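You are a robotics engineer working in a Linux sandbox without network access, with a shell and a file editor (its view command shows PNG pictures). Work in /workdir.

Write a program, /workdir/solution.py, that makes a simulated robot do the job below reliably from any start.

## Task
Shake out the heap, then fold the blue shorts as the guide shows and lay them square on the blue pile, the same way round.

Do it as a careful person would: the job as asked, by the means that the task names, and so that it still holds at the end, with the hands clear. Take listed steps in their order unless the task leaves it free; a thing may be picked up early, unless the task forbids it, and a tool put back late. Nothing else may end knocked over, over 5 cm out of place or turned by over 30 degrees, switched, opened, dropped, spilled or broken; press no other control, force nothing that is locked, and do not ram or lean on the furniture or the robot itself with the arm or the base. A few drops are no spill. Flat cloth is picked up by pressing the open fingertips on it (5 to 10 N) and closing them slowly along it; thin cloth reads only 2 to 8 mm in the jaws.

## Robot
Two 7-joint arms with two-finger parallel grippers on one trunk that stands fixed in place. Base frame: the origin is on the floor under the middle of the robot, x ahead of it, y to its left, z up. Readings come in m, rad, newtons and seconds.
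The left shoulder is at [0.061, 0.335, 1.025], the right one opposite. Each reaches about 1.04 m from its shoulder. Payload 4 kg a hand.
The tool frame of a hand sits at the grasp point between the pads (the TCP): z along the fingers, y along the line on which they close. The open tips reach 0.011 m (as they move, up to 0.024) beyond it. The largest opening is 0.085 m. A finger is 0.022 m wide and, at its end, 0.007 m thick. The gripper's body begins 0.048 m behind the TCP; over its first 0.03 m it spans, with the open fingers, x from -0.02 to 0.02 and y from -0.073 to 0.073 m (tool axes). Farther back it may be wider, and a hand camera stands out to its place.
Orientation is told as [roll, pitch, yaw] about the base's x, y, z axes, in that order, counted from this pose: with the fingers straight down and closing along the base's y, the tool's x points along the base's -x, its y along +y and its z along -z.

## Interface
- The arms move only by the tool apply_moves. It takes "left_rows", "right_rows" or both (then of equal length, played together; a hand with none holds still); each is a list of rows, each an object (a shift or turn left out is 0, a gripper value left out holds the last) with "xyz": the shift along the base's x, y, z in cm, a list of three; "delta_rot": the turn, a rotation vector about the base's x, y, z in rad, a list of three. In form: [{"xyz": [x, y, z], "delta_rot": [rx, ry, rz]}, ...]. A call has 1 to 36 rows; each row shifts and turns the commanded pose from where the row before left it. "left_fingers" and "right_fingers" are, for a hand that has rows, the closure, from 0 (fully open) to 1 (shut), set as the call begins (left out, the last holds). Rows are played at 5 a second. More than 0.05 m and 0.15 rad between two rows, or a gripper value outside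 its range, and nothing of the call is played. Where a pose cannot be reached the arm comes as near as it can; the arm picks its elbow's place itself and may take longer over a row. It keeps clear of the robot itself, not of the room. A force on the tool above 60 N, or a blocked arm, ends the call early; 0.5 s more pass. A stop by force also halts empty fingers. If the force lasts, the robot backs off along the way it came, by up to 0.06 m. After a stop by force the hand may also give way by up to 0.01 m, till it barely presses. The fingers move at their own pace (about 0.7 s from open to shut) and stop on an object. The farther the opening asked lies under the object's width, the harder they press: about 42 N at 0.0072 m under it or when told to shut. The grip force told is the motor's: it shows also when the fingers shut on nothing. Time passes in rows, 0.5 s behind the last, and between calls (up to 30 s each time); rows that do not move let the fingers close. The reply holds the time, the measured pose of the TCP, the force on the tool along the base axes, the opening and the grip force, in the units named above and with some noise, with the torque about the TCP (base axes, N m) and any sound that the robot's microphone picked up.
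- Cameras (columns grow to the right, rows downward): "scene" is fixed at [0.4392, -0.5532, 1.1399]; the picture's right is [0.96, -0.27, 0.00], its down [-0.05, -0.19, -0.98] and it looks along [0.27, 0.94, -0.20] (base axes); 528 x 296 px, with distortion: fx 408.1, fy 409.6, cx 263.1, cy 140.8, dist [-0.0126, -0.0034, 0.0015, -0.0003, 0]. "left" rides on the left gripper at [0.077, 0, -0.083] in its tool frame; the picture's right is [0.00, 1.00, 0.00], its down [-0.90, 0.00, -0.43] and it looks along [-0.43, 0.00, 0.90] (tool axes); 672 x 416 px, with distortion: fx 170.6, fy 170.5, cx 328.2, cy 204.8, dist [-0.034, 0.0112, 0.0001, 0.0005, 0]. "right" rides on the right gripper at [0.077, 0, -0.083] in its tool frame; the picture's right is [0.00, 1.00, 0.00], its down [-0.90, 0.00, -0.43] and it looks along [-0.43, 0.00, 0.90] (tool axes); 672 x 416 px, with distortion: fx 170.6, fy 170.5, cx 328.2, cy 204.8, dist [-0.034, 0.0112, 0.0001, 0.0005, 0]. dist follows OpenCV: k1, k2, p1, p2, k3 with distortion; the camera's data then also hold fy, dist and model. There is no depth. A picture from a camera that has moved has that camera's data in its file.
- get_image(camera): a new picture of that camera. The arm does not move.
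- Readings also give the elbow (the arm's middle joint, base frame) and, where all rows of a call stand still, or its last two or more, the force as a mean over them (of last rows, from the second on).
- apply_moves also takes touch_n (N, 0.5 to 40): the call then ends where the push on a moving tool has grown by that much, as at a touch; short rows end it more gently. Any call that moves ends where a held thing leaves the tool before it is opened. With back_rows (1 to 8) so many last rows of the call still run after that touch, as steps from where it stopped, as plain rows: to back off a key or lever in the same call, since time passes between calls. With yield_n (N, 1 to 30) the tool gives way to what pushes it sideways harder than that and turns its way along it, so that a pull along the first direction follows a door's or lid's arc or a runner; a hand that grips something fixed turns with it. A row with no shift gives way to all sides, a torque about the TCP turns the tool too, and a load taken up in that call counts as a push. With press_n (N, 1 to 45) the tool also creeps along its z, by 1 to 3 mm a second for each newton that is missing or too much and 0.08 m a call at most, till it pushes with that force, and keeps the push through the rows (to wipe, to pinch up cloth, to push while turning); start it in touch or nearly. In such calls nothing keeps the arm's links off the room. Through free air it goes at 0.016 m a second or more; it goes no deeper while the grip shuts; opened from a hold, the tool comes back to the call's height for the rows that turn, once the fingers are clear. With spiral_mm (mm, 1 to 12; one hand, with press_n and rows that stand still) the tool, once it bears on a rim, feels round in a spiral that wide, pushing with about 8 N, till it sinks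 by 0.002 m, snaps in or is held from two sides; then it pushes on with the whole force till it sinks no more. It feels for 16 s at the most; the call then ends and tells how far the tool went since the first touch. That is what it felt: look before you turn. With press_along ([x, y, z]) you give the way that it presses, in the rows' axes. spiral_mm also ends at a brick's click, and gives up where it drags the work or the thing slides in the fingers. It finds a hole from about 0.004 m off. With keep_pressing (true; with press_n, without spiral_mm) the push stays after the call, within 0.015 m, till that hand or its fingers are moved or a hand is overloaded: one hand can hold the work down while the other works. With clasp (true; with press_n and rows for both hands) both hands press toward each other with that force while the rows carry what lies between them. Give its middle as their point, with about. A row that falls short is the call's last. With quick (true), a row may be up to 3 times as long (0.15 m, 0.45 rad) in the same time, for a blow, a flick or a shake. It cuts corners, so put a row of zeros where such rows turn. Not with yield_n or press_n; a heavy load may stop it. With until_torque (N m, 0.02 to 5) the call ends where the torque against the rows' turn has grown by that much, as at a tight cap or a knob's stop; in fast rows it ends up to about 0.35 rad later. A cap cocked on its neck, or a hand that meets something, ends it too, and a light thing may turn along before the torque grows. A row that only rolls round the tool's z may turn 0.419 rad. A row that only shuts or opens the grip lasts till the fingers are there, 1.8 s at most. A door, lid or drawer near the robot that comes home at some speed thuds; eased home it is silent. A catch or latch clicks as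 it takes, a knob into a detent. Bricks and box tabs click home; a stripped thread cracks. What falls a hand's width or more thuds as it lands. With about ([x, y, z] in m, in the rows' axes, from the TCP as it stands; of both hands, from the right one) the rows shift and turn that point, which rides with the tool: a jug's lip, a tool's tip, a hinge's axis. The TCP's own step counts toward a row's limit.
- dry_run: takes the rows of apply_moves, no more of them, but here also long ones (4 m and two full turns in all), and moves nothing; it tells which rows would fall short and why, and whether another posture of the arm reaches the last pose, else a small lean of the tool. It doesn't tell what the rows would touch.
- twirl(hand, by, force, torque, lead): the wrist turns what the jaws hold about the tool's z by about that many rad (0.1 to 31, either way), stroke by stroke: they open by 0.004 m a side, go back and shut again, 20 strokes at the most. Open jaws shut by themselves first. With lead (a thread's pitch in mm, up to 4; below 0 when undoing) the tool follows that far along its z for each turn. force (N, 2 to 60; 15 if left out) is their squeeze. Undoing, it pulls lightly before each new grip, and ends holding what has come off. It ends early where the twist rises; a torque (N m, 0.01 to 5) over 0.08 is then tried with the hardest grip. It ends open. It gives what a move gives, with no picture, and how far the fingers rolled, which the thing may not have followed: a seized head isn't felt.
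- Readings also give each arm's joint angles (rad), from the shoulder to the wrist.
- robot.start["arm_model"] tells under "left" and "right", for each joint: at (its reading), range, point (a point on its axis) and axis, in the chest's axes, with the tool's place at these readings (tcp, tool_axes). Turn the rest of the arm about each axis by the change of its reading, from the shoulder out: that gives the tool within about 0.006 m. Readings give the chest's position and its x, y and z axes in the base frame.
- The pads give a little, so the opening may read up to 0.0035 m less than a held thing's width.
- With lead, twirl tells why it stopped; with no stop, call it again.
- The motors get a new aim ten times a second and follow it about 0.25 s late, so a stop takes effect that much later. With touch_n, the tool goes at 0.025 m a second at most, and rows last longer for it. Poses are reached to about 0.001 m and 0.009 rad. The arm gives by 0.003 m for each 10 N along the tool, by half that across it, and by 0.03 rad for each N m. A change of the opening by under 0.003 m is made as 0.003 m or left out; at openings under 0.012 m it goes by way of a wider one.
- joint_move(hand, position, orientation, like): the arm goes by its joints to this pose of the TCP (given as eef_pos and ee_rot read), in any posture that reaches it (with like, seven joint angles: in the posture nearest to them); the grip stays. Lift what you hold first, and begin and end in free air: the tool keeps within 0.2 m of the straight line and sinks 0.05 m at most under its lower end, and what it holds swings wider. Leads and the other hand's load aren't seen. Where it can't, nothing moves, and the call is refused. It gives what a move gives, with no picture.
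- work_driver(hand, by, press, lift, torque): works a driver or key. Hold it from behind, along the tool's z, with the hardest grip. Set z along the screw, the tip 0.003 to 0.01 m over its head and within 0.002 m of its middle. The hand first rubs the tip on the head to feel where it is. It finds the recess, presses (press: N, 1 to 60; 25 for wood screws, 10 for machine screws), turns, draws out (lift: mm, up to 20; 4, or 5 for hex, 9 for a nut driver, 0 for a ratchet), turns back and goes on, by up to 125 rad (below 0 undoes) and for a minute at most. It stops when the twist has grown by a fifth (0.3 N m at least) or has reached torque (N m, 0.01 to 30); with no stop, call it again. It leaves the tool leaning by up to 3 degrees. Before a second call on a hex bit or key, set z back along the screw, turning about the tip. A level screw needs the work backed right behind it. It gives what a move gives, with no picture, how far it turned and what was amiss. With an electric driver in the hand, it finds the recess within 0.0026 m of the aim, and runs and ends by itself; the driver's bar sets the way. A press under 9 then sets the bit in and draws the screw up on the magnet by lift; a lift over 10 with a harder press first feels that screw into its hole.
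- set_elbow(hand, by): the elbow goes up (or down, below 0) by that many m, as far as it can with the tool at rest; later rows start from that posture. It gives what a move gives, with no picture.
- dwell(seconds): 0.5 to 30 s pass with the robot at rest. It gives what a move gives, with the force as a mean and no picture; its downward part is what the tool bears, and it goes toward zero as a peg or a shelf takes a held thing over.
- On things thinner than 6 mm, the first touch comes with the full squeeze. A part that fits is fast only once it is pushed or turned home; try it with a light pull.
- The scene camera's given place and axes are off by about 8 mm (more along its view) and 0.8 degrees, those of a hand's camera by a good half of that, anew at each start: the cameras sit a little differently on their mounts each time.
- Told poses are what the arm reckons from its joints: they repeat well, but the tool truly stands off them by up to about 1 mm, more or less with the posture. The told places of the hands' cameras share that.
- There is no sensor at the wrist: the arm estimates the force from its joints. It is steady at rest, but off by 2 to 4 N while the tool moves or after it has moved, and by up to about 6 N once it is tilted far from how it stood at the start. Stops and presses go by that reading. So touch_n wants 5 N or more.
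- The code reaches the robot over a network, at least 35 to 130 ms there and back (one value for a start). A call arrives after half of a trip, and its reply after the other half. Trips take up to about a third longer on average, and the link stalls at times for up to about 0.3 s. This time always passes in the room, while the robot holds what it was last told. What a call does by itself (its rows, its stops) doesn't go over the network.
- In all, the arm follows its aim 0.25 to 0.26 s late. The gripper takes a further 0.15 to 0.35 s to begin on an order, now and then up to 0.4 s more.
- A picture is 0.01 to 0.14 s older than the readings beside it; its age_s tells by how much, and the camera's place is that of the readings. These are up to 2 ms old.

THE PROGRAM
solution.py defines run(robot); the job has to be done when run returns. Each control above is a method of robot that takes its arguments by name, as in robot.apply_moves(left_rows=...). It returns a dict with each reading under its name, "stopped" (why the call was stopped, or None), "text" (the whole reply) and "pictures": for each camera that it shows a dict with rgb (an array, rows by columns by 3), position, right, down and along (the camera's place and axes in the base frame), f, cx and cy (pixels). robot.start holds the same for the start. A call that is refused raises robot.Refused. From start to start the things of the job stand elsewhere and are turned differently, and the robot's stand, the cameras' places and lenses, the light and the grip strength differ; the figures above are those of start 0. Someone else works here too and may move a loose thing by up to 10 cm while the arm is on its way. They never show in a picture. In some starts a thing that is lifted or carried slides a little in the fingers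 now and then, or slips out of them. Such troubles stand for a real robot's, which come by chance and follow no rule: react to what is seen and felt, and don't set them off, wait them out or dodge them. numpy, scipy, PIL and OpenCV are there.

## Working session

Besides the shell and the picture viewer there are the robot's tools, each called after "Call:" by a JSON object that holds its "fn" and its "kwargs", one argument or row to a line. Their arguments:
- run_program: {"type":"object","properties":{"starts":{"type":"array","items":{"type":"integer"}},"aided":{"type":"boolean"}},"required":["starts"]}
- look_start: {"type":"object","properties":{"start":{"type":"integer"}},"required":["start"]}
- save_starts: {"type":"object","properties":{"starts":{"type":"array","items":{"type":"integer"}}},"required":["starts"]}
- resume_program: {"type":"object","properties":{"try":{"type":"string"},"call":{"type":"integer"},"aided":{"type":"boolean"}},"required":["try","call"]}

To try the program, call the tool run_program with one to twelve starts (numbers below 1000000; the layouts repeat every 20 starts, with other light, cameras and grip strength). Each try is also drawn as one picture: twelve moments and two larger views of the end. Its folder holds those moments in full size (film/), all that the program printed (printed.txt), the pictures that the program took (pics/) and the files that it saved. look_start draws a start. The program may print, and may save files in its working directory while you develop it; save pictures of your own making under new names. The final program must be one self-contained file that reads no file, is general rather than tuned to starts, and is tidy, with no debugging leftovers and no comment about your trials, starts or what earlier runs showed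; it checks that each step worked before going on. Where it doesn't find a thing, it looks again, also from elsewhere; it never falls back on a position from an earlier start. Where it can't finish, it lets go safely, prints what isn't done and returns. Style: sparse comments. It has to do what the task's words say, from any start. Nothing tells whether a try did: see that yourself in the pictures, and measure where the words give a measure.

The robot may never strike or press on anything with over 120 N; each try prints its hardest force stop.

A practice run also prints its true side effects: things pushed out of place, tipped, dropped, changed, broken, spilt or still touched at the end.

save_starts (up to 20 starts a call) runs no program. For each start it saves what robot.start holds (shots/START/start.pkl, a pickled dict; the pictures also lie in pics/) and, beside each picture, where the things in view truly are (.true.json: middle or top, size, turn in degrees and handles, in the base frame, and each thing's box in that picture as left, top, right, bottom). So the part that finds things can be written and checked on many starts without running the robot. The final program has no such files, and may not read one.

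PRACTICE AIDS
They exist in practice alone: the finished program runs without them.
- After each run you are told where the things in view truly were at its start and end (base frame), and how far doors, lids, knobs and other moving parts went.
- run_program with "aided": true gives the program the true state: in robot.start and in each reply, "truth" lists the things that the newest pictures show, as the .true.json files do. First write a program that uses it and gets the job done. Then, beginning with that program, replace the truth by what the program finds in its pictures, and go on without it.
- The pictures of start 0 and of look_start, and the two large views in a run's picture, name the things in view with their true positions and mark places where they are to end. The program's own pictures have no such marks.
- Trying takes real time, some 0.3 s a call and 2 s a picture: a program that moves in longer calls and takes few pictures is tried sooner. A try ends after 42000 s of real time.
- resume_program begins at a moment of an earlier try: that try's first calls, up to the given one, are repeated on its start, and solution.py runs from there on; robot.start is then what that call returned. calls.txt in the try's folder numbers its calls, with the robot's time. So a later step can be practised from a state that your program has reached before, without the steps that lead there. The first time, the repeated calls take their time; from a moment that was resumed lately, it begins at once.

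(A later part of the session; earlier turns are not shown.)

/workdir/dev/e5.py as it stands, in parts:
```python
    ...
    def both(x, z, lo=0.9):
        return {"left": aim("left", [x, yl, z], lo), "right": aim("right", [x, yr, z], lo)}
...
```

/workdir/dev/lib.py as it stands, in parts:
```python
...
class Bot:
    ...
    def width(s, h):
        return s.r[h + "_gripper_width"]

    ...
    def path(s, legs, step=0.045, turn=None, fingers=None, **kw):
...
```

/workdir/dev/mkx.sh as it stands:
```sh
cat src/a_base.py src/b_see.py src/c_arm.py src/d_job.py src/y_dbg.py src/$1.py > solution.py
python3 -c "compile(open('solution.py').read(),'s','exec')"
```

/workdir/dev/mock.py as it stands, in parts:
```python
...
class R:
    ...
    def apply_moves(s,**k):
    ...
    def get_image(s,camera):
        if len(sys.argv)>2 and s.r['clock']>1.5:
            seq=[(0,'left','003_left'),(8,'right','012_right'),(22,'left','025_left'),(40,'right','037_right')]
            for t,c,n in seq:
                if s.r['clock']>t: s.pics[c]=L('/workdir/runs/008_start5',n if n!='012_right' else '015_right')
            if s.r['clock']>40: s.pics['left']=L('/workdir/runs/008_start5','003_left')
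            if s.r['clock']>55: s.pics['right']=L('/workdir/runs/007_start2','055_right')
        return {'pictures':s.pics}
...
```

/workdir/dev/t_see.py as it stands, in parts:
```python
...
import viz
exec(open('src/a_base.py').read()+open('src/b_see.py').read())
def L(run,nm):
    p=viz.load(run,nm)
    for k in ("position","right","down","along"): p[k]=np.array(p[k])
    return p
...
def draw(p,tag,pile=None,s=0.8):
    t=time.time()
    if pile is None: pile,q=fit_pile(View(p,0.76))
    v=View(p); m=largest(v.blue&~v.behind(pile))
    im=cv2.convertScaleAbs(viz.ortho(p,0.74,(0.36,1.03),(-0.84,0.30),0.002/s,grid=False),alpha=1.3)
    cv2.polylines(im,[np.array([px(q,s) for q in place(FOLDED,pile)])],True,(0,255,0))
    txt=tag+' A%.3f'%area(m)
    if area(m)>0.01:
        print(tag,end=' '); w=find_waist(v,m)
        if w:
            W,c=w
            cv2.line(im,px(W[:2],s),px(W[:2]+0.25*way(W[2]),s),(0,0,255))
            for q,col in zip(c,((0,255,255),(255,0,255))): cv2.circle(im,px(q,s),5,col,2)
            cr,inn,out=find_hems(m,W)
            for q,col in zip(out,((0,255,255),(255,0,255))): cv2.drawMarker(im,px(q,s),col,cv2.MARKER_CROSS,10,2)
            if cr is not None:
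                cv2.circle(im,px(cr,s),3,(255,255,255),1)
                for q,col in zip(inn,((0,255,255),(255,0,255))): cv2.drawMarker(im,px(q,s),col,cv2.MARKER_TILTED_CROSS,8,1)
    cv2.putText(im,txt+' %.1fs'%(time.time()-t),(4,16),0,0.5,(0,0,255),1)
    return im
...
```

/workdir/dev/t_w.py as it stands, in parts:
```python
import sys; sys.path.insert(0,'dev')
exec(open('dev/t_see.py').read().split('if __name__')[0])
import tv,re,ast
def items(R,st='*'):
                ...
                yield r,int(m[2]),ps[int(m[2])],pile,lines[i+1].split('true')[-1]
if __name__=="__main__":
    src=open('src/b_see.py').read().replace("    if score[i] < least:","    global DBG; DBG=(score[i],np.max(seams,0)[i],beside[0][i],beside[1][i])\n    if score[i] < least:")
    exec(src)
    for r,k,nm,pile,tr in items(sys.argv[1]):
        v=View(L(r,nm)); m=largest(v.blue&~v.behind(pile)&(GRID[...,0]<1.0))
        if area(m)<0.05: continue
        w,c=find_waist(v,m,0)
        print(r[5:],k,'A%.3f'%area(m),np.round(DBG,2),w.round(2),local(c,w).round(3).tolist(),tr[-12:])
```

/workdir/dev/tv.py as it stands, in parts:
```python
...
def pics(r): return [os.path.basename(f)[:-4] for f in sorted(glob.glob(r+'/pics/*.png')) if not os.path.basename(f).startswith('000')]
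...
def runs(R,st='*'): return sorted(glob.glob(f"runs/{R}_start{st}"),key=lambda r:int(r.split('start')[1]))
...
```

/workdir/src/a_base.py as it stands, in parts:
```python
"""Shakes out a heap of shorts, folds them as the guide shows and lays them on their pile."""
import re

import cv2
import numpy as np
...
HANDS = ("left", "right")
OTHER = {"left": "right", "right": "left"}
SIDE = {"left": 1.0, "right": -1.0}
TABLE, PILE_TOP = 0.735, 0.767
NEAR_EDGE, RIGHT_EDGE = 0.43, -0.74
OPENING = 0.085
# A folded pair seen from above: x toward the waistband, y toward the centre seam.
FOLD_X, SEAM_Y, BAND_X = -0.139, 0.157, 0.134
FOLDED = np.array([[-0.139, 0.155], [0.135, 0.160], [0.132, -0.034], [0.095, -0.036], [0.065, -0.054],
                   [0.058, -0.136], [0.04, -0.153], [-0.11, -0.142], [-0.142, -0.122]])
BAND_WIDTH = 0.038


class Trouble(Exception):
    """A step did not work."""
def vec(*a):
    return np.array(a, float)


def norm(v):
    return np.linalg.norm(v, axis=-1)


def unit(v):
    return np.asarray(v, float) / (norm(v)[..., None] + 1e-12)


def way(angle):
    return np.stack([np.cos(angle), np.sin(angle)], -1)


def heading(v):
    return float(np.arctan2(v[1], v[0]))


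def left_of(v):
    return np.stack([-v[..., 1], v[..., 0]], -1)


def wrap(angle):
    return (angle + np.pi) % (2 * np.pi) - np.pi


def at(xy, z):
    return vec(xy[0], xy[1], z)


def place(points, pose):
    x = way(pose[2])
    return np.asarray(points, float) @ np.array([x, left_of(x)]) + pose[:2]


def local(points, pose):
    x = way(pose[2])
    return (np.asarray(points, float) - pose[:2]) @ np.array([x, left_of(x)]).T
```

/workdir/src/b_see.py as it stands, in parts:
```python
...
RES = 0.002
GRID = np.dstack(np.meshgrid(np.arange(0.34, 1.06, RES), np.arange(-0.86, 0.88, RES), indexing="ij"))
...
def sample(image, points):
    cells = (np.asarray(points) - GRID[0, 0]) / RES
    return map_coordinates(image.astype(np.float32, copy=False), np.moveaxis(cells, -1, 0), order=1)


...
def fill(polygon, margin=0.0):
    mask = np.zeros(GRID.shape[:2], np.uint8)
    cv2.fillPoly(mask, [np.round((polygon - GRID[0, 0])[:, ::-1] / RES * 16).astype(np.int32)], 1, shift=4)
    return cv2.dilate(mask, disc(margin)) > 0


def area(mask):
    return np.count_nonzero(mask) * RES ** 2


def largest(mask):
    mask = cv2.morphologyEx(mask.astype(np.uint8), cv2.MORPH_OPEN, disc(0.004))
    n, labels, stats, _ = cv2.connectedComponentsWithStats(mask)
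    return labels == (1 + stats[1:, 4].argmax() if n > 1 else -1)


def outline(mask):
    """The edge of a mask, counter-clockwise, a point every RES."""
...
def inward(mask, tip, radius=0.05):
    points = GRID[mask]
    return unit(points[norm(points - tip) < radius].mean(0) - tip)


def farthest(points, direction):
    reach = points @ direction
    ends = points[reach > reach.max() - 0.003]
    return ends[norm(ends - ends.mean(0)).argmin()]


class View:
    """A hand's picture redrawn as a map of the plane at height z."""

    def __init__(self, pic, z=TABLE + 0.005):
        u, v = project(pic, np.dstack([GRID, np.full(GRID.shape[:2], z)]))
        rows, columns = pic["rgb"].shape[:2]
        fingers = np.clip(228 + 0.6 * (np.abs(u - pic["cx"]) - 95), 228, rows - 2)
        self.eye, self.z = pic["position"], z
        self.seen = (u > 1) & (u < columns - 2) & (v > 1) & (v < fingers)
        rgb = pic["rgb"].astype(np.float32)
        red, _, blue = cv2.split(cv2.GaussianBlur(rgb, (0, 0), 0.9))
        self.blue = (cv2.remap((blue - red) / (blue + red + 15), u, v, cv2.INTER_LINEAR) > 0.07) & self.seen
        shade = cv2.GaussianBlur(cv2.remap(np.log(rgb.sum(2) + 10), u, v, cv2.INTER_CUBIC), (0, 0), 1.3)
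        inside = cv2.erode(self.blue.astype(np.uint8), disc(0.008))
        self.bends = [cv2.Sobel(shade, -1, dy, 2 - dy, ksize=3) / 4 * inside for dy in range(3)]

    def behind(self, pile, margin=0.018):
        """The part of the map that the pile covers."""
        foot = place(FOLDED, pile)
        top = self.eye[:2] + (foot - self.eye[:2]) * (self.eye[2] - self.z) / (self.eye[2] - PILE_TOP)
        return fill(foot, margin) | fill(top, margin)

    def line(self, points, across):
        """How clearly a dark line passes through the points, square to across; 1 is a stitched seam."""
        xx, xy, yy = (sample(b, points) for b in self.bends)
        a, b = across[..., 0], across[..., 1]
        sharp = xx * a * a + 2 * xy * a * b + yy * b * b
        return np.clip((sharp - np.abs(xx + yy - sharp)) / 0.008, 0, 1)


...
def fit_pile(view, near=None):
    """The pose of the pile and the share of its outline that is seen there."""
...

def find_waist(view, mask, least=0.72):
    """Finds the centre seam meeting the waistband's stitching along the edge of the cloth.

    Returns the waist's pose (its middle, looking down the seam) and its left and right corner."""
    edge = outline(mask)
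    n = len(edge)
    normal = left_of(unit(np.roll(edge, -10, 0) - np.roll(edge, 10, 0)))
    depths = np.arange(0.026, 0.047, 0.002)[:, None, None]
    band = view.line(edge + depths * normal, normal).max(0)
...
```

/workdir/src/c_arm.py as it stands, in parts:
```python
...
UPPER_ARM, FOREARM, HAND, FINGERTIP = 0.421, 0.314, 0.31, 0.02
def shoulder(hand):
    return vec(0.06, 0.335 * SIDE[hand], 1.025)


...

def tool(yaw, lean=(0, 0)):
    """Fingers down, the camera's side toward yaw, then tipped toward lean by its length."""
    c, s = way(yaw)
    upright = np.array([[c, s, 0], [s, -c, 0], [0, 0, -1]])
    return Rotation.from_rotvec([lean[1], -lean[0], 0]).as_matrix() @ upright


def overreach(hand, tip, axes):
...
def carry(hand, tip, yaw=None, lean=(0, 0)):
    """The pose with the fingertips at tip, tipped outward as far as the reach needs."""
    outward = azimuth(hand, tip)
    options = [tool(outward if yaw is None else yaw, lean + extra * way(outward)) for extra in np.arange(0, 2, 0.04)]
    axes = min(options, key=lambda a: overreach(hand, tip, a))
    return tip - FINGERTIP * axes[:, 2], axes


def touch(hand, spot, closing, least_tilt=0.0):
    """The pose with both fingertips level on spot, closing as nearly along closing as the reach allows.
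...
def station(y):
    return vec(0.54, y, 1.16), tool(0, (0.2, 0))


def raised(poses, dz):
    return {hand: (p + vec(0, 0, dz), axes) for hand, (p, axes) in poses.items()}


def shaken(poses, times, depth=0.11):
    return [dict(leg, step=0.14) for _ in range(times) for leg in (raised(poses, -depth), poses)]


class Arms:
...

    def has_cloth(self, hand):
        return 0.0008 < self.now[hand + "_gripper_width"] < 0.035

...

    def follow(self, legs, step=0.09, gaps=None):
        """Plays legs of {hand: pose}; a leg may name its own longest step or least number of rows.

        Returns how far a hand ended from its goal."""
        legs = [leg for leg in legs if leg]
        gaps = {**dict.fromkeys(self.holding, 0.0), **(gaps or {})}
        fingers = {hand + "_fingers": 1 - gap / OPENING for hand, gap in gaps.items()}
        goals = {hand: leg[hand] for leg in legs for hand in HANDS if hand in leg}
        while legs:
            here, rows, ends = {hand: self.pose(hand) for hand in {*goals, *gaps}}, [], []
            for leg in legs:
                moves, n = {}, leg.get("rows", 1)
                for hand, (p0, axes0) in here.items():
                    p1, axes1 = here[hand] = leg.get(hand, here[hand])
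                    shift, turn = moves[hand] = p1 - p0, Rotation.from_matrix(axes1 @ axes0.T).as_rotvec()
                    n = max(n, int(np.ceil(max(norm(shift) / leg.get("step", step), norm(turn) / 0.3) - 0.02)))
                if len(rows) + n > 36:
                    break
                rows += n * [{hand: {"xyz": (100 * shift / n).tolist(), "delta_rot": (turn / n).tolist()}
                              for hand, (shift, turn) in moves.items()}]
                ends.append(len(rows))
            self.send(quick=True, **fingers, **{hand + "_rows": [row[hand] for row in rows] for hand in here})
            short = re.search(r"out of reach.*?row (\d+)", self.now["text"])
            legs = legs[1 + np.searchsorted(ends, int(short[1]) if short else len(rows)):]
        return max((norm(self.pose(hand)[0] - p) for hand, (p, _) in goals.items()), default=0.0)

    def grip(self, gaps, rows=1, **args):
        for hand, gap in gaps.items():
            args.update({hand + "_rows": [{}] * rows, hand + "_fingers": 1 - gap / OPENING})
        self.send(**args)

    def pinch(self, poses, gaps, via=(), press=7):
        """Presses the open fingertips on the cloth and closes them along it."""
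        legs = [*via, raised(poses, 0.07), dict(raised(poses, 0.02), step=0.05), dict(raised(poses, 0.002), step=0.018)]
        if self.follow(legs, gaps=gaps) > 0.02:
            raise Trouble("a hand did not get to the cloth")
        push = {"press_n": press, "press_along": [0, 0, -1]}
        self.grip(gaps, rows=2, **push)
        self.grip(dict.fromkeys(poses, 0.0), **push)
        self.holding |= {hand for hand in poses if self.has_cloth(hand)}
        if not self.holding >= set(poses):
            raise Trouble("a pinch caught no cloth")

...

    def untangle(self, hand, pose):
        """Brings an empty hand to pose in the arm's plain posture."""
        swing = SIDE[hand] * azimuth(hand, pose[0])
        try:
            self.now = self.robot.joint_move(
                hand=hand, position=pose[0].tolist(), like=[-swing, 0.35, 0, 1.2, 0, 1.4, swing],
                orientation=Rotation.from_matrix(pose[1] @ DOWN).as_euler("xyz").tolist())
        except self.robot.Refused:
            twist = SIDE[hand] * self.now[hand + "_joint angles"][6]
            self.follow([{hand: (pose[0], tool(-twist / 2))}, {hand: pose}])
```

```bash
cd /workdir && cp -r src src_011 && python3 - <<'EOF'
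s=open('src/b_see.py').read()
a=s.index("def find_waist"); 
s=s[:a]+'''def find_waist(view, mask):
    """Finds the centre seam meeting the waistband's stitching along the near edge of the cloth.

    Returns the waist's pose (its middle, looking down the seam), its left and right corner, and how clear it is."""
    edge = outline(mask)
    n = len(edge)
    normal = left_of(unit(np.roll(edge, -10, 0) - np.roll(edge, 10, 0)))
    depths = np.arange(0.024, 0.057, 0.002)[:, None, None]
    band = view.line(edge + depths * normal, normal).max(0)
    beside = [np.mean([np.roll(band, side * k) for k in range(5, 50)], 0) for side in (1, -1)]
    straight = norm(np.roll(edge, 50, 0) - np.roll(edge, -50, 0)) > 0.16
    slants = np.arange(-0.45, 0.46, 0.03)
    steps = np.arange(0.015, 0.15, 0.004)[:, None, None]
    seams = []
    for slant in slants:
        axis = normal * np.cos(slant) + left_of(normal) * np.sin(slant)
        ray = view.line(edge + BAND_WIDTH * normal + steps * axis, left_of(axis))
        seams.append((ray + maximum_filter1d(ray, 3, axis=1, mode="wrap")).mean(0) / 2 * (axis[:, 0] > 0.82))
    score = np.min([np.max(seams, 0), *beside], 0) * straight
    i = score.argmax()
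    angle = heading(normal[i]) + slants[np.argmax(seams, 0)[i]]
    middle = edge[i] + BAND_WIDTH * (normal[i] - way(angle))
    bulge = ((np.roll(edge, -12, 0) + np.roll(edge, 12, 0) - 2 * edge) * normal).sum(1)
    arcs = np.arange(50, 115)
    corners = []
    for side in (-1, 1):
        where = (i + side * arcs) % n
        corners.append(edge[where[np.argmax(bulge[where] - 0.1 * np.abs(arcs * RES - 0.18))]])
    return vec(*middle, wrap(angle)), np.array(corners), score[i]


def find_hems(mask, waist):
    """Each leg's inner and outer hem corner, left leg first; no inner ones unless a gap runs up to the crotch."""
    edge = outline(mask)
    edge = np.roll(edge, -norm(edge - waist[:2]).argmin(), 0)
    along, aside = local(edge, waist).T
    outer = [np.argmax(along + 0.8 * side * aside) for side in (1, -1)]
    between = np.arange(outer[1], outer[0])
    if len(between) < 50:
        return None, edge[outer]
    notch = between[np.argmin(along[between] + (np.abs(aside[between]) > 0.07))]
    if not (0.22 < along[notch] < 0.37 and abs(aside[notch]) < 0.05):
        return None, edge[outer]
    inner = [leg[np.argmax(along[leg] - 0.9 * side * aside[leg])]
             for side, leg in ((1, np.arange(notch, outer[0] + 1)), (-1, np.arange(outer[1], notch + 1)))]
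    return edge[inner], edge[outer]


def find_fold(mask, held):
    """The ends of the second fold on the halved shorts, seam side first, or None unless leg lies on leg.

    held is the pose of the centre fold: its waist end, looking toward the hems."""
    edge = outline(mask)
    along, aside = local(edge, held).T
    middle, corner = edge[np.argmin(along + aside)], edge[np.argmin(along - 0.6 * aside)]
    ends = [edge[np.argmin(np.abs(norm(edge - start) - length) + wrong_side)]
            for start, length, wrong_side in ((middle, SEAM_LENGTH, aside > 0.1), (corner, SIDE_LENGTH, aside < 0.14))]
    hull = cv2.contourArea(cv2.convexHull(edge.astype(np.float32)))
    sizes = norm(corner - middle), norm(ends[0] - ends[1]), np.ptp(along), area(mask) / hull
    limits = (0.14, 0.215), (0.23, 0.315), (0.40, 0.50), (0.92, 1.1)
    global SIZES; SIZES = sizes
    return np.array(ends) if all(low < size < high for size, (low, high) in zip(sizes, limits)) else None


def judge(view, pile):
    """How far the cloth on the pile sticks out beyond it, and how clearly a waistband shows in its place."""
    x, y = local(outline(largest(view.blue & fill(place(FOLDED, pile), 0.2))), pile).T
    directions = way(np.arange(8) * np.pi / 4).T
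    out = ((np.column_stack([x, y]) @ directions).max(0) - (FOLDED @ directions).max(0))
    run = np.arange(0.02, 0.13, 0.004)
    band = max(view.line(place(np.column_stack([depth + slant * (run - 0.075), run]), pile), way(pile[2] - slant)).mean()
               for depth in BAND_X - BAND_WIDTH + np.arange(-0.022, 0.025, 0.002) for slant in np.arange(-0.24, 0.25, 0.03))
    return out, band
'''
s=s.replace('''    def __init__(self, pic, z=TABLE + 0.005):
        u, v''','''    def __init__(self, pics, z=TABLE + 0.005):
        pic = pics[-1]
        u, v''').replace('rgb = pic["rgb"].astype(np.float32)','rgb = np.mean([p["rgb"] for p in pics], 0, dtype=np.float32)').replace('"""A hand\'s picture redrawn as a map of the plane at height z."""','"""Pictures from a hand at rest, redrawn as a map of the plane at height z."""')
open('src/b_see.py','w').write(s)

s=open('src/a_base.py').read()
s=s.replace("FOLD_X, SEAM_Y, BAND_X = -0.139, 0.157, 0.134","FOLD_X, BAND_X = -0.139, 0.134")
s=s.replace("BAND_WIDTH = 0.038\n","BAND_WIDTH = 0.038\n# From the waistband to the second fold along the centre and the side seam, and the length of that fold.\nSEAM_LENGTH, SIDE_LENGTH, FOLD_LENGTH = 0.256, 0.29, 0.283\n")
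open('src/a_base.py','w').write(s)

s=open('src/c_arm.py').read()
s=s.replace('''def tool(yaw, lean=(0, 0)):
    """Fingers down, the camera's side toward yaw, then tipped toward lean by its length."""
    c, s = way(yaw)
    upright = np.array([[c, s, 0], [s, -c, 0], [0, 0, -1]])
    return Rotation.from_rotvec([lean[1], -lean[0], 0]).as_matrix() @ upright
''','''def tipped(lean):
    """The turn that swings hanging fingers toward lean by its length."""
    return Rotation.from_rotvec([lean[1], -lean[0], 0]).as_matrix()


def tool(yaw, lean=(0, 0)):
    """Fingers down, the camera's side toward yaw, then tipped toward lean."""
    c, s = way(yaw)
    return tipped(lean) @ np.array([[c, s, 0], [s, -c, 0], [0, 0, -1]])


def tip_pose(tip, axes):
    return tip - FINGERTIP * axes[:, 2], axes
''')
s=s.replace('''    axes = min(options, key=lambda a: overreach(hand, tip, a))
    return tip - FINGERTIP * axes[:, 2], axes
''','''    return tip_pose(tip, min(options, key=lambda axes: overreach(hand, tip, axes)))
''')
a=s.index("    def has_cloth"); b=s.index("    def follow")
s=s[:a]+'''    def width(self, hand):
        return self.now[hand + "_gripper_width"]

    def has_cloth(self, hand):
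        return 0.0008 < self.width(hand) < 0.035

    def look(self, hand, z=TABLE + 0.005, shots=1):
        return View([self.robot.get_image(camera=hand)["pictures"][hand] for _ in range(shots)], z)

    def send(self, **args):
        try:
            self.now = self.robot.apply_moves(**args)
        except self.robot.Refused as refusal:
            raise Trouble(str(refusal))
        lost = {hand for hand in self.holding if not self.has_cloth(hand)}
        self.holding -= lost
        if lost:
            raise Trouble("the cloth left the fingers")
        if self.now["stopped"] and "touch_n" not in args:
            raise Trouble(self.now["stopped"])

'''+s[b:]
a=s.index("    def pinch"); b=s.index("    def untangle")
s=s[:a]+'''    def press(self, gaps, force, rows=1):
        self.grip(gaps, rows, press_n=force, press_along=[0, 0, -1])

    def pinch(self, poses, gaps, force=8):
        """Presses the open fingertips on the cloth and closes them along it."""
        legs = [raised(poses, 0.07), dict(raised(poses, 0.02), step=0.05), dict(raised(poses, 0.002), step=0.018)]
        if self.follow(legs, gaps=gaps) > 0.02:
            raise Trouble("a hand did not get to the cloth")
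        self.press(gaps, force, rows=2)
        self.press(dict.fromkeys(poses, 0.0), force)
        self.holding |= {hand for hand in poses if self.has_cloth(hand)}
        if not self.holding >= set(poses):
            raise Trouble("a pinch caught no cloth")

    def tauten(self, span):
        """Draws the hands apart to span, or till the cloth pulls."""
        apart = self.tip("left") - self.tip("right")
        n = int(min(span - norm(apart), 0.06) / 0.006)
        if n > 0:
            self.send(touch_n=6, **{h + "_rows": [{"xyz": (0.3 * SIDE[h] * unit(apart)).tolist()}] * n for h in HANDS})
        return norm(self.tip("left") - self.tip("right"))

    def let_go(self, gaps, force=0):
        """Opens the fingers, with a force so as to spread the pinch out again; returns the legs that draw them clear."""
        self.holding -= set(gaps)
        self.press(gaps, force) if force else self.grip(gaps)
        back = {hand: (p - 0.025 * axes[:, 2], axes) for hand in gaps for p, axes in [self.pose(hand)]}
        return [dict(raised(back, 0.005), step=0.02), raised(back, 0.09)]

    def is_tangled(self, hand):
        q = self.now[hand + "_joint angles"]
        return abs(q[2]) > 1.3 or abs(q[4]) > 1.5 or abs(q[6]) > 2.0

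'''+s[b:]
s=s.replace("def shaken(poses","def both(value):\n    return dict.fromkeys(HANDS, value)\n\n\ndef shaken(poses")
open('src/c_arm.py','w').write(s)
EOF
cat > src/d_job.py <<'EOF'

# ---------------------------------------------------------------- the job

V = {"waist": "b", "mid": 0.75}


class Job:
    """Each step acts, looks at what came of it and returns the step that is due next."""

    def __init__(self, robot):
        self.arms = Arms(robot)
        self.pile = self.view = self.mask = None
        self.hangs = self.spreads = 0
        self.laid = 0
        self.lack = "the shorts are not on the pile"

    def note(self, *a):
        pass

    def find_pile(self, hand):
        for near in (self.pile, None):
            pose, fit = fit_pile(self.arms.look(hand, PILE_TOP - 0.007), near)
            self.note("pile", pose, fit)
            if fit > 0.6:
                self.pile = pose
                return True
        return False

    def look(self, hand, shots=1):
        self.view = self.arms.look(hand, shots=shots)
        self.mask = largest(self.view.blue & ~self.view.behind(self.pile) & (GRID[..., 0] < 1.0))
        return area(self.mask) > 0.012

    def stand_back(self, legs=()):
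        self.arms.follow(legs)
        stations = {"left": station(self.pile[1] + 0.03), "right": station(-0.42)}
        self.arms.follow([stations], gaps=both(OPENING))
        for hand in filter(self.arms.is_tangled, HANDS):
            self.arms.untangle(hand, stations[hand])

    def survey(self, legs=()):
        """Takes both hands up, and looks at the pile and at the table to the right of it."""
        self.stand_back(legs)
        self.find_pile("left")
        found = self.look("right", shots=2)
        self.note("survey", area(self.mask))
        return found

    def spot(self, xy):
        on_pile = sample(fill(place(FOLDED, self.pile), 0.03), [xy])[0] > 0.5
        return at(xy, (PILE_TOP if on_pile else TABLE) + 0.004)

    def lane(self):
        """The middle of the free table to the right of the pile."""
        return np.clip(place(FOLDED, self.pile)[:, 1].min() - 0.28, -0.44, -0.36)

    def lifted(self):
        return {h: carry(h, self.arms.tip(h) + vec(0, 0, 0.12)) for h in HANDS if self.arms.tip(h)[2] < 0.88}

    def at_tip(self, hand, tip, inset, rise=0.0):
        direction = inward(self.mask, tip)
        return touch(hand, self.spot(tip + inset * direction) + vec(0, 0, rise), left_of(direction))[0]

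    def begin(self):
        self.arms.untangle("left", station(0.45))
        self.arms.untangle("right", station(0.0))
        for y in (0.0, -0.25, 0.12):
            self.arms.follow([{"right": station(y)}])
            if self.find_pile("right"):
                return self.pick_up
        raise Trouble("the pile is not to be seen")

    def recover(self):
        if self.pile is None:
            return self.begin
        if self.arms.holding:
            return self.shake_out
        return self.decide() if self.survey([self.lifted()]) else self.pick_up

    def pick_up(self):
        """Finds the shorts wherever they lie and takes them by an outer tip."""
        self.arms.follow([self.lifted(), {h: station(0.42 * SIDE[h]) for h in HANDS}], gaps=both(OPENING))
        for hand in HANDS:
            if self.look(hand) and SIDE[hand] * (GRID[self.mask].mean(0)[1] - self.pile[1]) > 0:
                points = GRID[self.mask]
                toward = unit(shoulder(OTHER[hand])[:2] - points.mean(0))
                tip = farthest(points[(points[:, 0] > NEAR_EDGE + 0.01) | (points[:, 0] == points[:, 0].max())], toward)
                self.note("heap", hand, tip)
                self.arms.pinch({hand: self.at_tip(hand, tip, 0.03, rise=0.008)}, {hand: 0.05})
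                return self.shake_out
        return self.take_off_pile

    def take_off_pile(self):
        spot = at(place([0.1, 0.02], self.pile), PILE_TOP + 0.02)
        self.stand_back([self.lifted()])
        self.arms.follow([{"left": station(0.45)}])
        self.arms.pinch({"right": touch("right", spot, left_of(way(self.pile[2])))[0]}, {"right": 0.035}, force=6)
        self.lack = "the shorts are not on the pile"
        return self.shake_out

    def trail(self, hand):
        """Shakes the shorts from one hand, draws them along the table and takes their far end in the other."""
        arms, free, side = self.arms, OTHER[hand], SIDE[hand]
        if free in arms.holding:
            arms.let_go({free: 0.06})
        here, y = arms.tip(hand)[:2], self.pile[1]
        over, start = vec(0.58, y + 0.33 * side), vec(0.52, y + 0.11 * side, 1.42)
        end = vec(0.72, 0.71, 0.93) if side > 0 else vec(0.88, -0.68, 0.93)
        hang = {hand: carry(hand, at(over, 1.5))}
        rising = [{hand: carry(hand, at(here + k * (over - here), z))} for k, z in ((0.1, 1.25), (0.5, 1.47))]
        rising[0][free] = carry(free, vec(0.62, -0.62 * side, 1.12))
        arms.follow([self.lifted(), *rising, hang, *shaken(hang, 3), {hand: carry(hand, start)}, {"rows": 2},
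                     *({hand: carry(hand, start + k * (end - start)), "step": 0.07} for k in (0.5, 1))], gaps={free: OPENING})
        eye = vec(0.46, y + 0.2 * side, 1.04), tool(0.6 * side, 0.5 * way(0.6 * side))
        for rise in (0.0, 0.08, 0.16):
            arms.follow([{hand: carry(hand, end + vec(0, 0, rise)), free: eye}])
            if self.look(free):
                tip = farthest(GRID[self.mask], unit(start - end)[:2])
                if not sample(self.view.behind(self.pile, 0.03), [tip])[0]:
                    break
        else:
            raise Trouble("the trailing end is not to be seen")
        self.note("trailed", tip, rise)
        arms.pinch({free: self.at_tip(free, tip, 0.018)}, {free: 0.045})

    def shake_out(self):
        """Passes the shorts from hand to hand, each time by their lowest tip, and hangs them between the last two."""
        arms = self.arms
        for hand in HANDS if "right" not in arms.holding else ["right"]:
            self.trail(hand)
        self.hangs = 0
        held = arms.tip("right")
        span = norm(held - arms.tip("left")) + 0.25 * (held[2] - TABLE) - 0.01
        return self.hang(span, {**self.lifted(), "right": carry("right", held + vec(-0.14, 0.06, 0.12))})

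    def hang_by(self, tips):
        tips = dict(zip(HANDS, sorted(tips, key=lambda p: 0.3 * p[0] * 0 - p[1])))
        self.note("tips", tips)
        self.arms.pinch({h: self.at_tip(h, tips[h], 0.028) for h in HANDS}, both(0.05))
        return self.hang(norm(self.arms.tip("left") - self.arms.tip("right")), self.lifted())

    def hang(self, span, first):
        """Shakes the shorts between both hands and draws them up over the table's edge."""
        span, middle = np.clip(span, 0.4, 0.55), self.lane()
        self.hangs, self.spreads = self.hangs + 1, 0

        def pair(x, z, lean=0.4):
            return {h: carry(h, vec(x, middle + SIDE[h] * span / 2, z), lean=(lean, 0)) for h in HANDS}

        hang = pair(0.56, 1.32)
        self.arms.follow([first, hang, *shaken(hang, 3), pair(0.35, 1.25, 0.1), {"rows": 2}, pair(0.35, 0.99, 0.1)])
        self.arms.follow([pair(0.64, 0.96), pair(0.85, 0.775)], step=0.06)
        return self.decide() if self.survey(self.arms.let_go(both(0.04))) else self.pick_up

    def decide(self):
        """Tells from the look of the shorts what they need next."""
        points = GRID[self.mask]
        waist, corners, clear = find_waist(self.view, self.mask)
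        if clear > 0.6:
            inner, outer = find_hems(self.mask, waist)
            ends = local(corners, waist)
            whole = np.ptp(ends[:, 1]) > 0.335 and np.ptp([0, *ends[:, 0]]) < 0.04
            self.note("waist", waist, clear, ends, whole, None if inner is None else local(inner, waist), local(outer, waist))
            if whole and self.spreads and self.lies_flat(waist, inner, outer):
                return partial(self.fold_legs, waist, inner)
            if self.spreads < (3 if whole else self.hangs > 1):
                return partial(self.spread, waist, corners)
            tips = outer
        elif self.spreads:
            tips = [farthest(points, way(0.8 * side)) for side in (1, -1)]
        else:
            side = np.sign(points[points[:, 0] < points[:, 0].min() + 0.06, 1].mean() - np.ptp(points[:, 1]) / 2 - points[:, 1].min()) or 1
            tips = [farthest(points[points[:, 0] > NEAR_EDGE], vec(-1, 0.5 * side)), farthest(points, way(-1.0 * side))]
        self.note("nowaist", clear)
        if self.hangs >= 3 or area(self.mask) < 0.11 or norm(tips[0] - tips[1]) < 0.4:
            return self.pick_up
        return partial(self.hang_by, tips)

    def lies_flat(self, waist, inner, outer):
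        if inner is None or norm(inner[0] - inner[1]) > 0.062:
            return False
        along, aside = local([*inner, *outer], waist).T
        return along[:2].min() > 0.39 and along[2:].min() > 0.405 and np.abs(aside[2:]).min() > 0.22

    def spread(self, waist, corners):
        """Takes the waistband by its ends, shakes the shorts and lays them out with the legs pointing away."""
        arms, middle = self.arms, self.lane()
        self.spreads += 1
        along, across = way(waist[2]), left_of(way(waist[2]))
        closing, inset, yaw = (across, vec(0.016, 0.034), 0.0) if V["waist"] == "c" else (along, vec(0.022, 0.018), -np.pi / 2)
        spots = {h: corner + inset[0] * along - SIDE[h] * inset[1] * across for h, corner in zip(HANDS, corners)}
        arms.pinch({h: touch(h, self.spot(spots[h]), closing)[0] for h in HANDS}, both(0.045), force=9)
        span = np.clip(norm(spots["left"] - spots["right"]) + 0.003 - 0.04 * (V["waist"] == "c"), 0.25, 0.335)

        def pair(x, z, dy=0.0, lean=0.5, **leg):
            return {**{h: carry(h, vec(x, middle + dy + SIDE[h] * span / 2, z), yaw, (lean, 0)) for h in HANDS}, **leg}

        hang = pair(0.6, 1.36)
        reach = 0.05 + 0.5 * (-0.38 - middle)
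        last = {"a": pair(0.49, TABLE + 0.02, step=0.05)}.get(V["waist"], pair(0.48, TABLE + 0.012, lean=0.0, step=0.04))
        arms.follow([raised({h: arms.pose(h) for h in HANDS}, 0.06), pair(0.6, 1.1), hang, *shaken(hang, 2), pair(0.6, 1.3, rows=3),
                     pair(0.86, 1.25, reach, rows=3), pair(0.86, 1.14, reach, step=0.14), pair(0.67, 0.94, 0.02, step=0.05), last])
        return self.decide() if self.survey(arms.let_go(both(0.045), force=0 if V["waist"] == "a" else 4)) else self.pick_up

    def fold_legs(self, waist, inner):
        """Lifts the shorts by their centre line, so that leg hangs on leg, and lays them down beside the pile."""
        arms = self.arms
        axis = unit(inner.mean(0) - waist[:2])
        spots = {"left": waist[:2] + 0.024 * axis, "right": inner.mean(0) - 0.022 * axis}
        gaps = {"left": 0.06, "right": min(OPENING, norm(inner[0] - inner[1]) + 0.045)}
        closing = {"left": way(V["mid"]), "right": left_of(axis)}
        grips = {h: touch(h, self.spot(spots[h]), closing[h], V.get("tilt", 0.7) if h == "left" else 0.55) for h in HANDS}
        self.note("fold1", spots, gaps, [g[1:] for g in grips.values()])
        arms.pinch({h: g[0] for h, g in grips.items()}, gaps, force=10)
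        if min(map(arms.width, HANDS)) < 0.003:
            return self.decide() if self.survey(arms.let_go(gaps, force=4)) else self.pick_up
        span = norm(spots["left"] - spots["right"]) + 0.008 - gaps["left"] / 2 * abs(left_of(way(grips["left"][1])) @ axis)
        begin, finish = heading(-axis) % (2 * np.pi), 0.7
        end = vec(0.77, -0.22)
        end[1] += np.clip((((place(FOLDED, self.pile) - end) @ left_of(way(finish))).min() - 0.06) / np.cos(finish), -0.05, 0.12)
        travel = np.clip(1.0 - norm(end - shoulder("left")[:2]), 0.1, 0.2)

        def line(tip, angle, hem_z, leans=(0.7, 0.55), **leg):
            hem = at(tip[:2] - np.sqrt(span ** 2 - (hem_z - tip[2]) ** 2) * way(angle), hem_z)
            done = np.clip((begin - angle) / (begin - finish), 0, 1)
            for h, p, lean in zip(HANDS, (tip, hem), leans):
                yaw = grips[h][1]
                leg[h] = carry(h, p, yaw + done * (finish - np.pi - yaw), lean * way(yaw + done * (finish - np.pi / 2 - yaw)))
            return leg

        def landing(k):
            tip = end + k * travel * way(-0.95)
            hem = end - span * way(finish) + k * 0.38 * way(-0.75)
            return line(at(tip, TABLE + 0.02 + 0.17 * k), heading(tip - hem), TABLE + 0.018 + 0.29 * k, (0.95, 0.45), step=0.05)

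        hang = line(vec(0.62, -0.18, 1.12), 2.0, 1.12)
        arms.follow([line(at(spots["left"] + vec(0, 0.05), 0.83), begin - 0.12, 0.87, step=0.05),
                     line(vec(0.51, -0.24, 1.0), 2.7, 1.08), hang, *shaken(hang, 2, 0.06)])
        self.note("hang1")
        arms.follow([line(vec(0.74, -0.2, 1.03), 1.5, 1.09), landing(1), {"rows": 1}, landing(0.5), landing(0)])
        held = vec(*place([0.024, 0.02], vec(*arms.tip("left")[:2], finish)), finish + np.pi)
        return partial(self.fold_onto_pile, held) if self.survey(arms.let_go(both(0.03))) else self.pick_up

    def fold_onto_pile(self, held, gap=0.075):
        """Lifts the halved shorts by the line of the second fold and lays them on the pile, waistband on top."""
        arms = self.arms
        ends = find_fold(self.mask, held)
        self.note("fold2", held, ends, SIZES)
        if ends is None:
            return self.pick_up
        across = unit(ends[0] - ends[1])
        lying = vec(*ends.mean(0), heading(-left_of(across)))
        spots = {h: end - 0.03 * SIDE[h] * across for h, end in zip(HANDS, ends)}
        arms.pinch({h: touch(h, self.spot(spots[h]), way(lying[2]))[0] for h in HANDS}, both(gap), force=10)
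        if min(map(arms.width, HANDS)) < 0.0055:
            found = self.survey(arms.let_go(both(gap), force=4))
            return partial(self.fold_onto_pile, held, OPENING) if found and gap < OPENING else self.pick_up
        span = norm(spots["left"] - spots["right"]) + 0.004

        def pair(pose, x, z, roll, inward=0.0, **leg):
            for h in HANDS:
                yaw = pose[2] - np.pi / 2
                axes = tipped(roll * way(pose[2])) @ tool(yaw, inward * SIDE[h] * way(yaw))
                tip = at(place([x, 0.005 + SIDE[h] * span / 2], pose), z)
                leg[h] = carry(h, tip, yaw, roll * way(pose[2])) if overreach(h, tip, axes) else tip_pose(tip, axes)
            return leg

        hang = pair(lying, 0.0, 1.08, 0.0)
        arms.follow([pair(lying, 0.0, 0.85, 0.0, step=0.04), hang], step=0.07)
        span = arms.tauten(FOLD_LENGTH - 0.06 + 0.006)
        hang = pair(lying, 0.0, 1.08, 0.0)
        arms.follow([*shaken(hang, 1, 0.05), pair(self.pile, 0.1, 1.08, 0.3, 0.3)], step=0.07)
        self.note("hang2", span, [arms.width(h) * 1000 for h in HANDS])
        if min(map(arms.width, HANDS)) < 0.0048:
            raise Trouble("a leg dropped out of the fingers")
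        x0, x1, z0, z1 = BAND_X + 0.04, FOLD_X + gap / 2 - 0.012, PILE_TOP + 0.235, PILE_TOP + 0.018
        miss = arms.follow([pair(self.pile, x0, z0 + 0.03, 0.3, 0.3), {"rows": 2},
                            *(pair(self.pile, x0 + k * (x1 - x0), z0 + k * (z1 - z0), 0.3 + 0.75 * k, 0.3) for k in (0, 0.5, 1))], step=0.035)
        self.note("laid2", miss)
        arms.let_go(both(0.028))
        self.laid += 1
        self.lack = "the shorts lie on the pile, but not neatly"
        arms.follow([pair(self.pile, x1 - 0.045, z1 + 0.005, 1.05, 0.3, step=0.02), pair(self.pile, x1 - 0.03, z1 + 0.1, 0.7, 0.3),
                     pair(self.pile, x1 + 0.05, z1 + 0.16, 0.1)])
        return self.smooth

    def inspect(self):
        self.stand_back([self.lifted()])
        out, band = judge(self.arms.look("left", PILE_TOP + 0.006, shots=2), self.pile)
        self.note("placed", out, band)
        return out[::2].max(), band

    def smooth(self):
        """Pats down what the pinches left standing, and checks the result."""
        arms = self.arms
        pats = (([0.122, 0.146], [0.035, -0.135]), ([-0.122, 0.13], [0.124, -0.022]), ([-0.04, 0.135], [0.124, 0.002]),
                ([0.035, 0.14], [-0.122, -0.115]), ([-0.122, 0.05], [-0.04, -0.12]))
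        arms.follow([{h: carry(h, at(place([-0.05, 0.15 * SIDE[h]], self.pile), 0.93)) for h in HANDS}], gaps=both(0.0))
        for spots in pats:
            poses = {h: carry(h, at(place(p, self.pile), PILE_TOP + 0.012), None, 0.35 * way(-1.2 * SIDE[h])) for h, p in zip(HANDS, spots)}
            arms.follow([raised(poses, 0.06), dict(poses, step=0.025), {"rows": 2}, dict(raised(poses, 0.06), step=0.04)])
        out, band = self.inspect()
        if out < 0.02 and band > 0.5:
            self.lack = None
        return self.take_off_pile if self.lack and self.laid < 3 else None
EOF
python3 - <<'EOF'
s=open('/workdir/src/a_base.py').read()
s=s.replace("import re\n","import re\nfrom functools import partial\n")
open('/workdir/src/a_base.py','w').write(s)
s=open('/workdir/dev/t_see.py').read()
s=s.replace("View(p,0.76)","View([p],0.76)").replace("View(p)","View([p])")
open('/workdir/dev/t_see.py','w').write(s)
s=open('/workdir/dev/t_w.py').read()
s=s[:s.index('if __name__')]+'''if __name__=="__main__":
    for r,k,nm,pile,tr in items(sys.argv[1]):
        v=View([L(r,nm)]); m=largest(v.blue&~v.behind(pile)&(GRID[...,0]<1.0))
        if area(m)<0.05: continue
        w,c,q=find_waist(v,m); inn,out=find_hems(m,w)
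        print(r[9:],k,'A%.3f q%.2f'%(area(m),q),*((w.round(2),local(c,w).round(3).tolist(),None if inn is None else local(inn,w).round(2).tolist(),local(out,w).round(2).tolist()) if q>0.5 else ()),tr[-11:])
'''
open('/workdir/dev/t_w.py','w').write(s)
EOF
python3 dev/t_w.py 011 | cut -c1-190
python3 - <<'EOF'
exec(open('/workdir/dev/t_see.py').read().split('if __name__')[0])
import tv
for r,k,held,pile in (("runs/011_start2",10,vec(0.783,-0.088,3.842),vec(0.671,0.081,0.117)),("runs/011_start8",17,vec(0.783,-0.121,3.842),vec(0.67,0.037,0.016)),("runs/011_start10",18,vec(0.786,-0.176,3.842),vec(0.666,-0.01,0.229))):
    v=View([L(r,tv.pics(r)[k])]); m=largest(v.blue&~v.behind(pile))
    print(find_fold(m,held),np.round(SIZES,3))
for r,n,pile in (("runs/016_start2",-4,vec(0.671,0.081,0.117)),("runs/013_start2",-4,vec(0.671,0.081,0.117)),("runs/011_start2",-2,vec(0.671,0.081,0.117)),("runs/011_start10",-2,vec(0.666,-0.01,0.229)),("runs/011_start2",9,vec(0.671,0.081,0.117))):
    o,b=judge(View([L(r,tv.pics(r)[n])],PILE_TOP+0.006),pile); print(r,(o*1000).round(),b)
EOF
```

```text
[[ 0.57677669 -0.21334956]
 [ 0.74109265 -0.43457068]] [0.153 0.276 0.453 0.987]
[[ 0.58491258 -0.28708245]
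 [ 0.68367546 -0.51446091]] [0.182 0.248 0.465 0.96 ]
[[ 0.59498198 -0.33501802]
 [ 0.73823822 -0.56376155]] [0.171 0.27  0.446 0.95 ]
runs/016_start2 [ 8. -9. -0. -9.  2.  4.  9.  3.] 1.0
runs/013_start2 [19.  2.  1. -9. -4. -2.  7. 10.] 0.9919183406406332
runs/011_start2 [ 25.  16.  70. -10.  -4. -12. -12. -15.] 0.8592492078938189
runs/011_start10 [ 48.   5.  -8. -12.  -3.   5.  -3.   7.] 0.24703904987271202
runs/011_start2 [ -7. -13.  -5. -10.  -3.  -9.  -7.  -7.] 1.0  File "/workdir/dev/t_w.py", line 2
    exec(open('dev/t_see.py').read().split('if __name__=="__main__":
                                           ^
SyntaxError: unterminated string literal (detected at line 2)
```

```bash
cd /workdir && cat > dev/t_w.py <<'EOF'
import sys; sys.path.insert(0,'dev')
exec(open('dev/t_see.py').read().split('if __'+'name__')[0])
import tv,re,ast
def items(R,st='*'):
    for r in tv.runs(R,st):
        ps=tv.pics(r); pile=None; last=None
        lines=open(r+'/log.txt').read().split('\n')
        for i,l in enumerate(lines):
            m=re.match(r"#\d+ t=(\d+) pile p\d+ (\[.*?\]) ([\d.]+)",l)
            if m and float(m[3])>0.6: pile=np.array(ast.literal_eval(m[2]))
            m=re.match(r"#\d+ t=(\d+) survey p(\d+) ([\d.]+)",l)
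            if m and (last is None or abs(last[0]-float(m[3]))>0.0015 or int(m[1])-last[1]>5):
                last=(float(m[3]),int(m[1]))
                yield r,int(m[2]),ps[int(m[2])],pile,lines[i+1].split('true')[-1]
if __name__=="__main__":
    for r,k,nm,pile,tr in items(sys.argv[1]):
        v=View([L(r,nm)]); m=largest(v.blue&~v.behind(pile)&(GRID[...,0]<1.0))
        if area(m)<0.05: continue
        w,c,q=find_waist(v,m); inn,out=find_hems(m,w)
        print(r[14:],k,'A%.3f q%.2f'%(area(m),q),*((w.round(2),local(c,w).round(2).tolist(),None if inn is None else local(inn,w).round(2).tolist(),local(out,w).round(2).tolist()) if q>0.5 else ()),tr[-11:])
EOF
python3 dev/t_w.py 011 | grep -v "^3 [12]\|^9 1" | sed 's/, /,/g' | cut -c1-170
```

```text
0 7 A0.130 q0.32  0.54 0.788
0 12 A0.141 q0.22  0.59 0.788
0 17 A0.133 q0.64 [ 0.59 -0.48  0.12] [[0.02,0.1],[0.04,-0.17]] [[0.38,0.16],[0.27,0.04]] [[0.42,0.25],[0.3,-0.25]]  0.54 0.795
1 5 A0.126 q0.49  0.52 0.787
1 9 A0.051 q0.45  0.23 0.819
1 16 A0.144 q0.42 ] 0.6 0.774
2 5 A0.143 q0.99 [ 0.57 -0.37  0.03] [[0.02,0.16],[-0.01,-0.18]] [[0.27,0.01],[0.28,-0.0]] [[0.31,0.29],[0.29,-0.28]]  0.59 0.785
2 7 A0.207 q0.99 [ 0.45 -0.35  0.13] [[0.01,0.18],[-0.01,-0.18]] [[0.43,0.01],[0.42,-0.01]] [[0.46,0.26],[0.45,-0.25]]  0.89 0.772
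2 10 A0.109 q0.36  0.46 0.775
3 5 A0.131 q1.00 [ 0.61 -0.41 -0.06] [[-0.0,0.18],[0.01,-0.18]] [[0.25,0.01],[0.25,0.01]] [[0.27,0.28],[0.3,-0.26]]  0.54 0.802
3 7 A0.191 q1.00 [ 0.48 -0.43  0.03] [[0.01,0.19],[-0.01,-0.17]] [[0.42,0.06],[0.43,-0.02]] [[0.42,0.24],[0.41,-0.21]]  0.84 0.784
3 9 A0.202 q0.96 [ 0.48 -0.44  0.  ] [[0.0,0.19],[-0.0,-0.18]] [[0.41,0.06],[0.45,-0.06]] [[0.41,0.26],[0.44,-0.29]]  0.87 0.784
4 6 A0.163 q0.96 [ 0.5  -0.41 -0.08] [[0.04,0.21],[-0.01,-0.16]] [[0.27,0.02],[0.27,0.02]] [[0.37,0.33],[0.42,-0.3]]  0.67 0.796
4 8 A0.183 q0.55 [ 0.5  -0.46  0.24] [[0.01,0.21],[-0.07,-0.14]] None [[0.42,0.24],[0.36,-0.27]]  0.77 0.784
4 17 A0.126 q0.56 [ 0.69 -0.27  0.13] [[0.11,0.11],[-0.07,-0.12]] None [[0.23,0.05],[0.16,-0.44]] ] 0.5 0.789
5 5 A0.139 q1.00 [ 0.61 -0.36 -0.06] [[0.05,0.2],[-0.01,-0.19]] [[0.26,0.01],[0.26,0.01]] [[0.31,0.32],[0.29,-0.29]] ] 0.55 0.79
5 7 A0.199 q0.65 [ 0.46 -0.37  0.21] [[0.06,0.21],[-0.03,-0.18]] [[0.43,0.02],[0.42,-0.03]] [[0.45,0.23],[0.43,-0.27]]  0.82 0.785
5 9 A0.194 q0.70 [ 0.46 -0.37  0.24] [[0.07,0.21],[-0.03,-0.17]] [[0.43,0.05],[0.42,-0.04]] [[0.42,0.28],[0.42,-0.28]]  0.81 0.787
5 11 A0.203 q0.65 [ 0.46 -0.37  0.22] [[0.07,0.2],[-0.03,-0.17]] None [[0.46,0.23],[0.43,-0.27]]  0.83 0.773
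5 13 A0.198 q0.81 [ 0.46 -0.35  0.16] [[0.06,0.2],[-0.02,-0.18]] [[0.43,0.07],[0.42,-0.03]] [[0.4,0.32],[0.44,-0.27]]  0.81 0.777
5 15 A0.204 q0.88 [ 0.46 -0.35  0.13] [[0.07,0.2],[-0.01,-0.18]] None [[0.46,0.23],[0.44,-0.26]]  0.83 0.766
5 19 A0.189 q0.55 [ 0.46 -0.38  0.24] [[0.06,0.2],[-0.03,-0.18]] [[0.41,0.04],[0.4,-0.04]] [[0.45,0.2],[0.4,-0.28]]  0.76 0.784
6 6 A0.140 q0.29  0.57 0.801
6 11 A0.151 q0.17 ] 0.63 0.79
6 15 A0.151 q0.16 ] 0.63 0.79
7 5 A0.125 q0.51 [ 0.63 -0.33 -0.12] [[0.02,0.19],[0.03,-0.15]] [[0.25,0.01],[0.25,0.01]] [[0.27,0.28],[0.3,-0.29]]  0.52 0.795
7 10 A0.064 q0.22  0.28 0.794
7 15 A0.116 q0.44  0.47 0.781
7 20 A0.085 q0.32  0.35 0.797
7 24 A0.085 q0.32  0.35 0.792
8 5 A0.122 q0.38 ] 0.5 0.794
8 10 A0.141 q0.99 [ 0.6  -0.37  0.01] [[0.01,0.18],[0.02,-0.19]] [[0.27,0.0],[0.32,-0.01]] [[0.32,0.31],[0.32,-0.27]]  0.58 0.796
8 12 A0.210 q1.00 [ 0.46 -0.39  0.05] [[0.02,0.18],[0.01,-0.18]] [[0.45,0.04],[0.44,-0.02]] [[0.45,0.29],[0.44,-0.26]]  0.89 0.771
8 14 A0.207 q0.99 [ 0.46 -0.38 -0.01] [[0.02,0.18],[0.02,-0.19]] [[0.43,0.03],[0.44,-0.01]] [[0.46,0.25],[0.45,-0.24]]  0.88 0.768
8 17 A0.100 q0.34  0.42 0.791
9 5 A0.134 q1.00 [ 0.63 -0.45  0.12] [[0.01,0.19],[0.0,-0.18]] [[0.26,-0.01],[0.26,-0.01]] [[0.29,0.28],[0.29,-0.29]]  0.54 0.795
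9 7 A0.183 q1.00 [ 0.47 -0.42 -0.01] [[0.0,0.18],[0.0,-0.18]] [[0.38,0.05],[0.43,-0.0]] [[0.42,0.19],[0.42,-0.14]]  0.77 0.773
9 9 A0.191 q0.97 [ 0.48 -0.43 -0.13] [[0.01,0.17],[0.01,-0.18]] [[0.38,0.06],[0.46,-0.06]] [[0.4,0.22],[0.43,-0.21]]  0.79 0.774
10 5 A0.170 q1.00 [ 0.5  -0.42 -0.06] [[0.04,0.2],[0.0,-0.17]] [[0.27,0.0],[0.27,0.0]] [[0.37,0.35],[0.44,-0.3]]  0.68 0.785
10 7 A0.185 q0.94 [ 0.47 -0.42  0.1 ] [[0.01,0.2],[-0.02,-0.18]] [[0.37,0.06],[0.4,-0.01]] [[0.42,0.28],[0.41,-0.23]]  0.78 0.783
10 9 A0.195 q0.95 [ 0.47 -0.42  0.09] [[0.02,0.2],[-0.01,-0.18]] [[0.37,0.06],[0.43,-0.06]] [[0.41,0.28],[0.41,-0.29]]  0.82 0.783
10 11 A0.195 q0.99 [ 0.51 -0.4  -0.17] [[0.01,0.15],[0.01,-0.18]] None [[0.43,0.24],[0.44,-0.2]]  0.79 0.779
10 13 A0.206 q1.00 [ 0.51 -0.4  -0.18] [[0.0,0.15],[0.01,-0.19]] [[0.38,0.04],[0.45,-0.07]] [[0.43,0.25],[0.42,-0.3]]  0.83 0.779
10 15 A0.192 q1.00 [ 0.51 -0.4  -0.17] [[0.01,0.16],[0.0,-0.17]] [[0.38,0.04],[0.36,0.03]] [[0.43,0.24],[0.45,-0.18]]  0.77 0.779
10 18 A0.104 q0.29  0.42 0.784
11 6 A0.125 q0.71 [ 0.62 -0.55  0.36] [[0.03,0.19],[-0.06,-0.15]] None [[0.43,0.31],[0.18,-0.25]]  0.52 0.792
11 11 A0.097 q0.59 [ 0.57 -0.27  0.55] [[0.02,0.09],[-0.01,-0.23]] None [[0.37,-0.03],[0.37,-0.05]] ] 0.42 0.79
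11 16 A0.141 q0.80 [ 0.59 -0.35 -0.13] [[0.05,0.19],[-0.02,-0.16]] [[0.25,0.0],[0.25,0.0]] [[0.29,0.3],[0.36,-0.31]]  0.58 0.787
11 18 A0.218 q0.95 [ 0.46 -0.44  0.09] [[0.03,0.2],[-0.01,-0.16]] [[0.46,0.02],[0.44,-0.04]] [[0.48,0.28],[0.44,-0.28]]  0.91 0.772
11 20 A0.214 q0.93 [ 0.46 -0.43  0.05] [[0.03,0.2],[-0.0,-0.17]] [[0.45,0.01],[0.44,-0.03]] [[0.5,0.23],[0.46,-0.27]]  0.89 0.771
```

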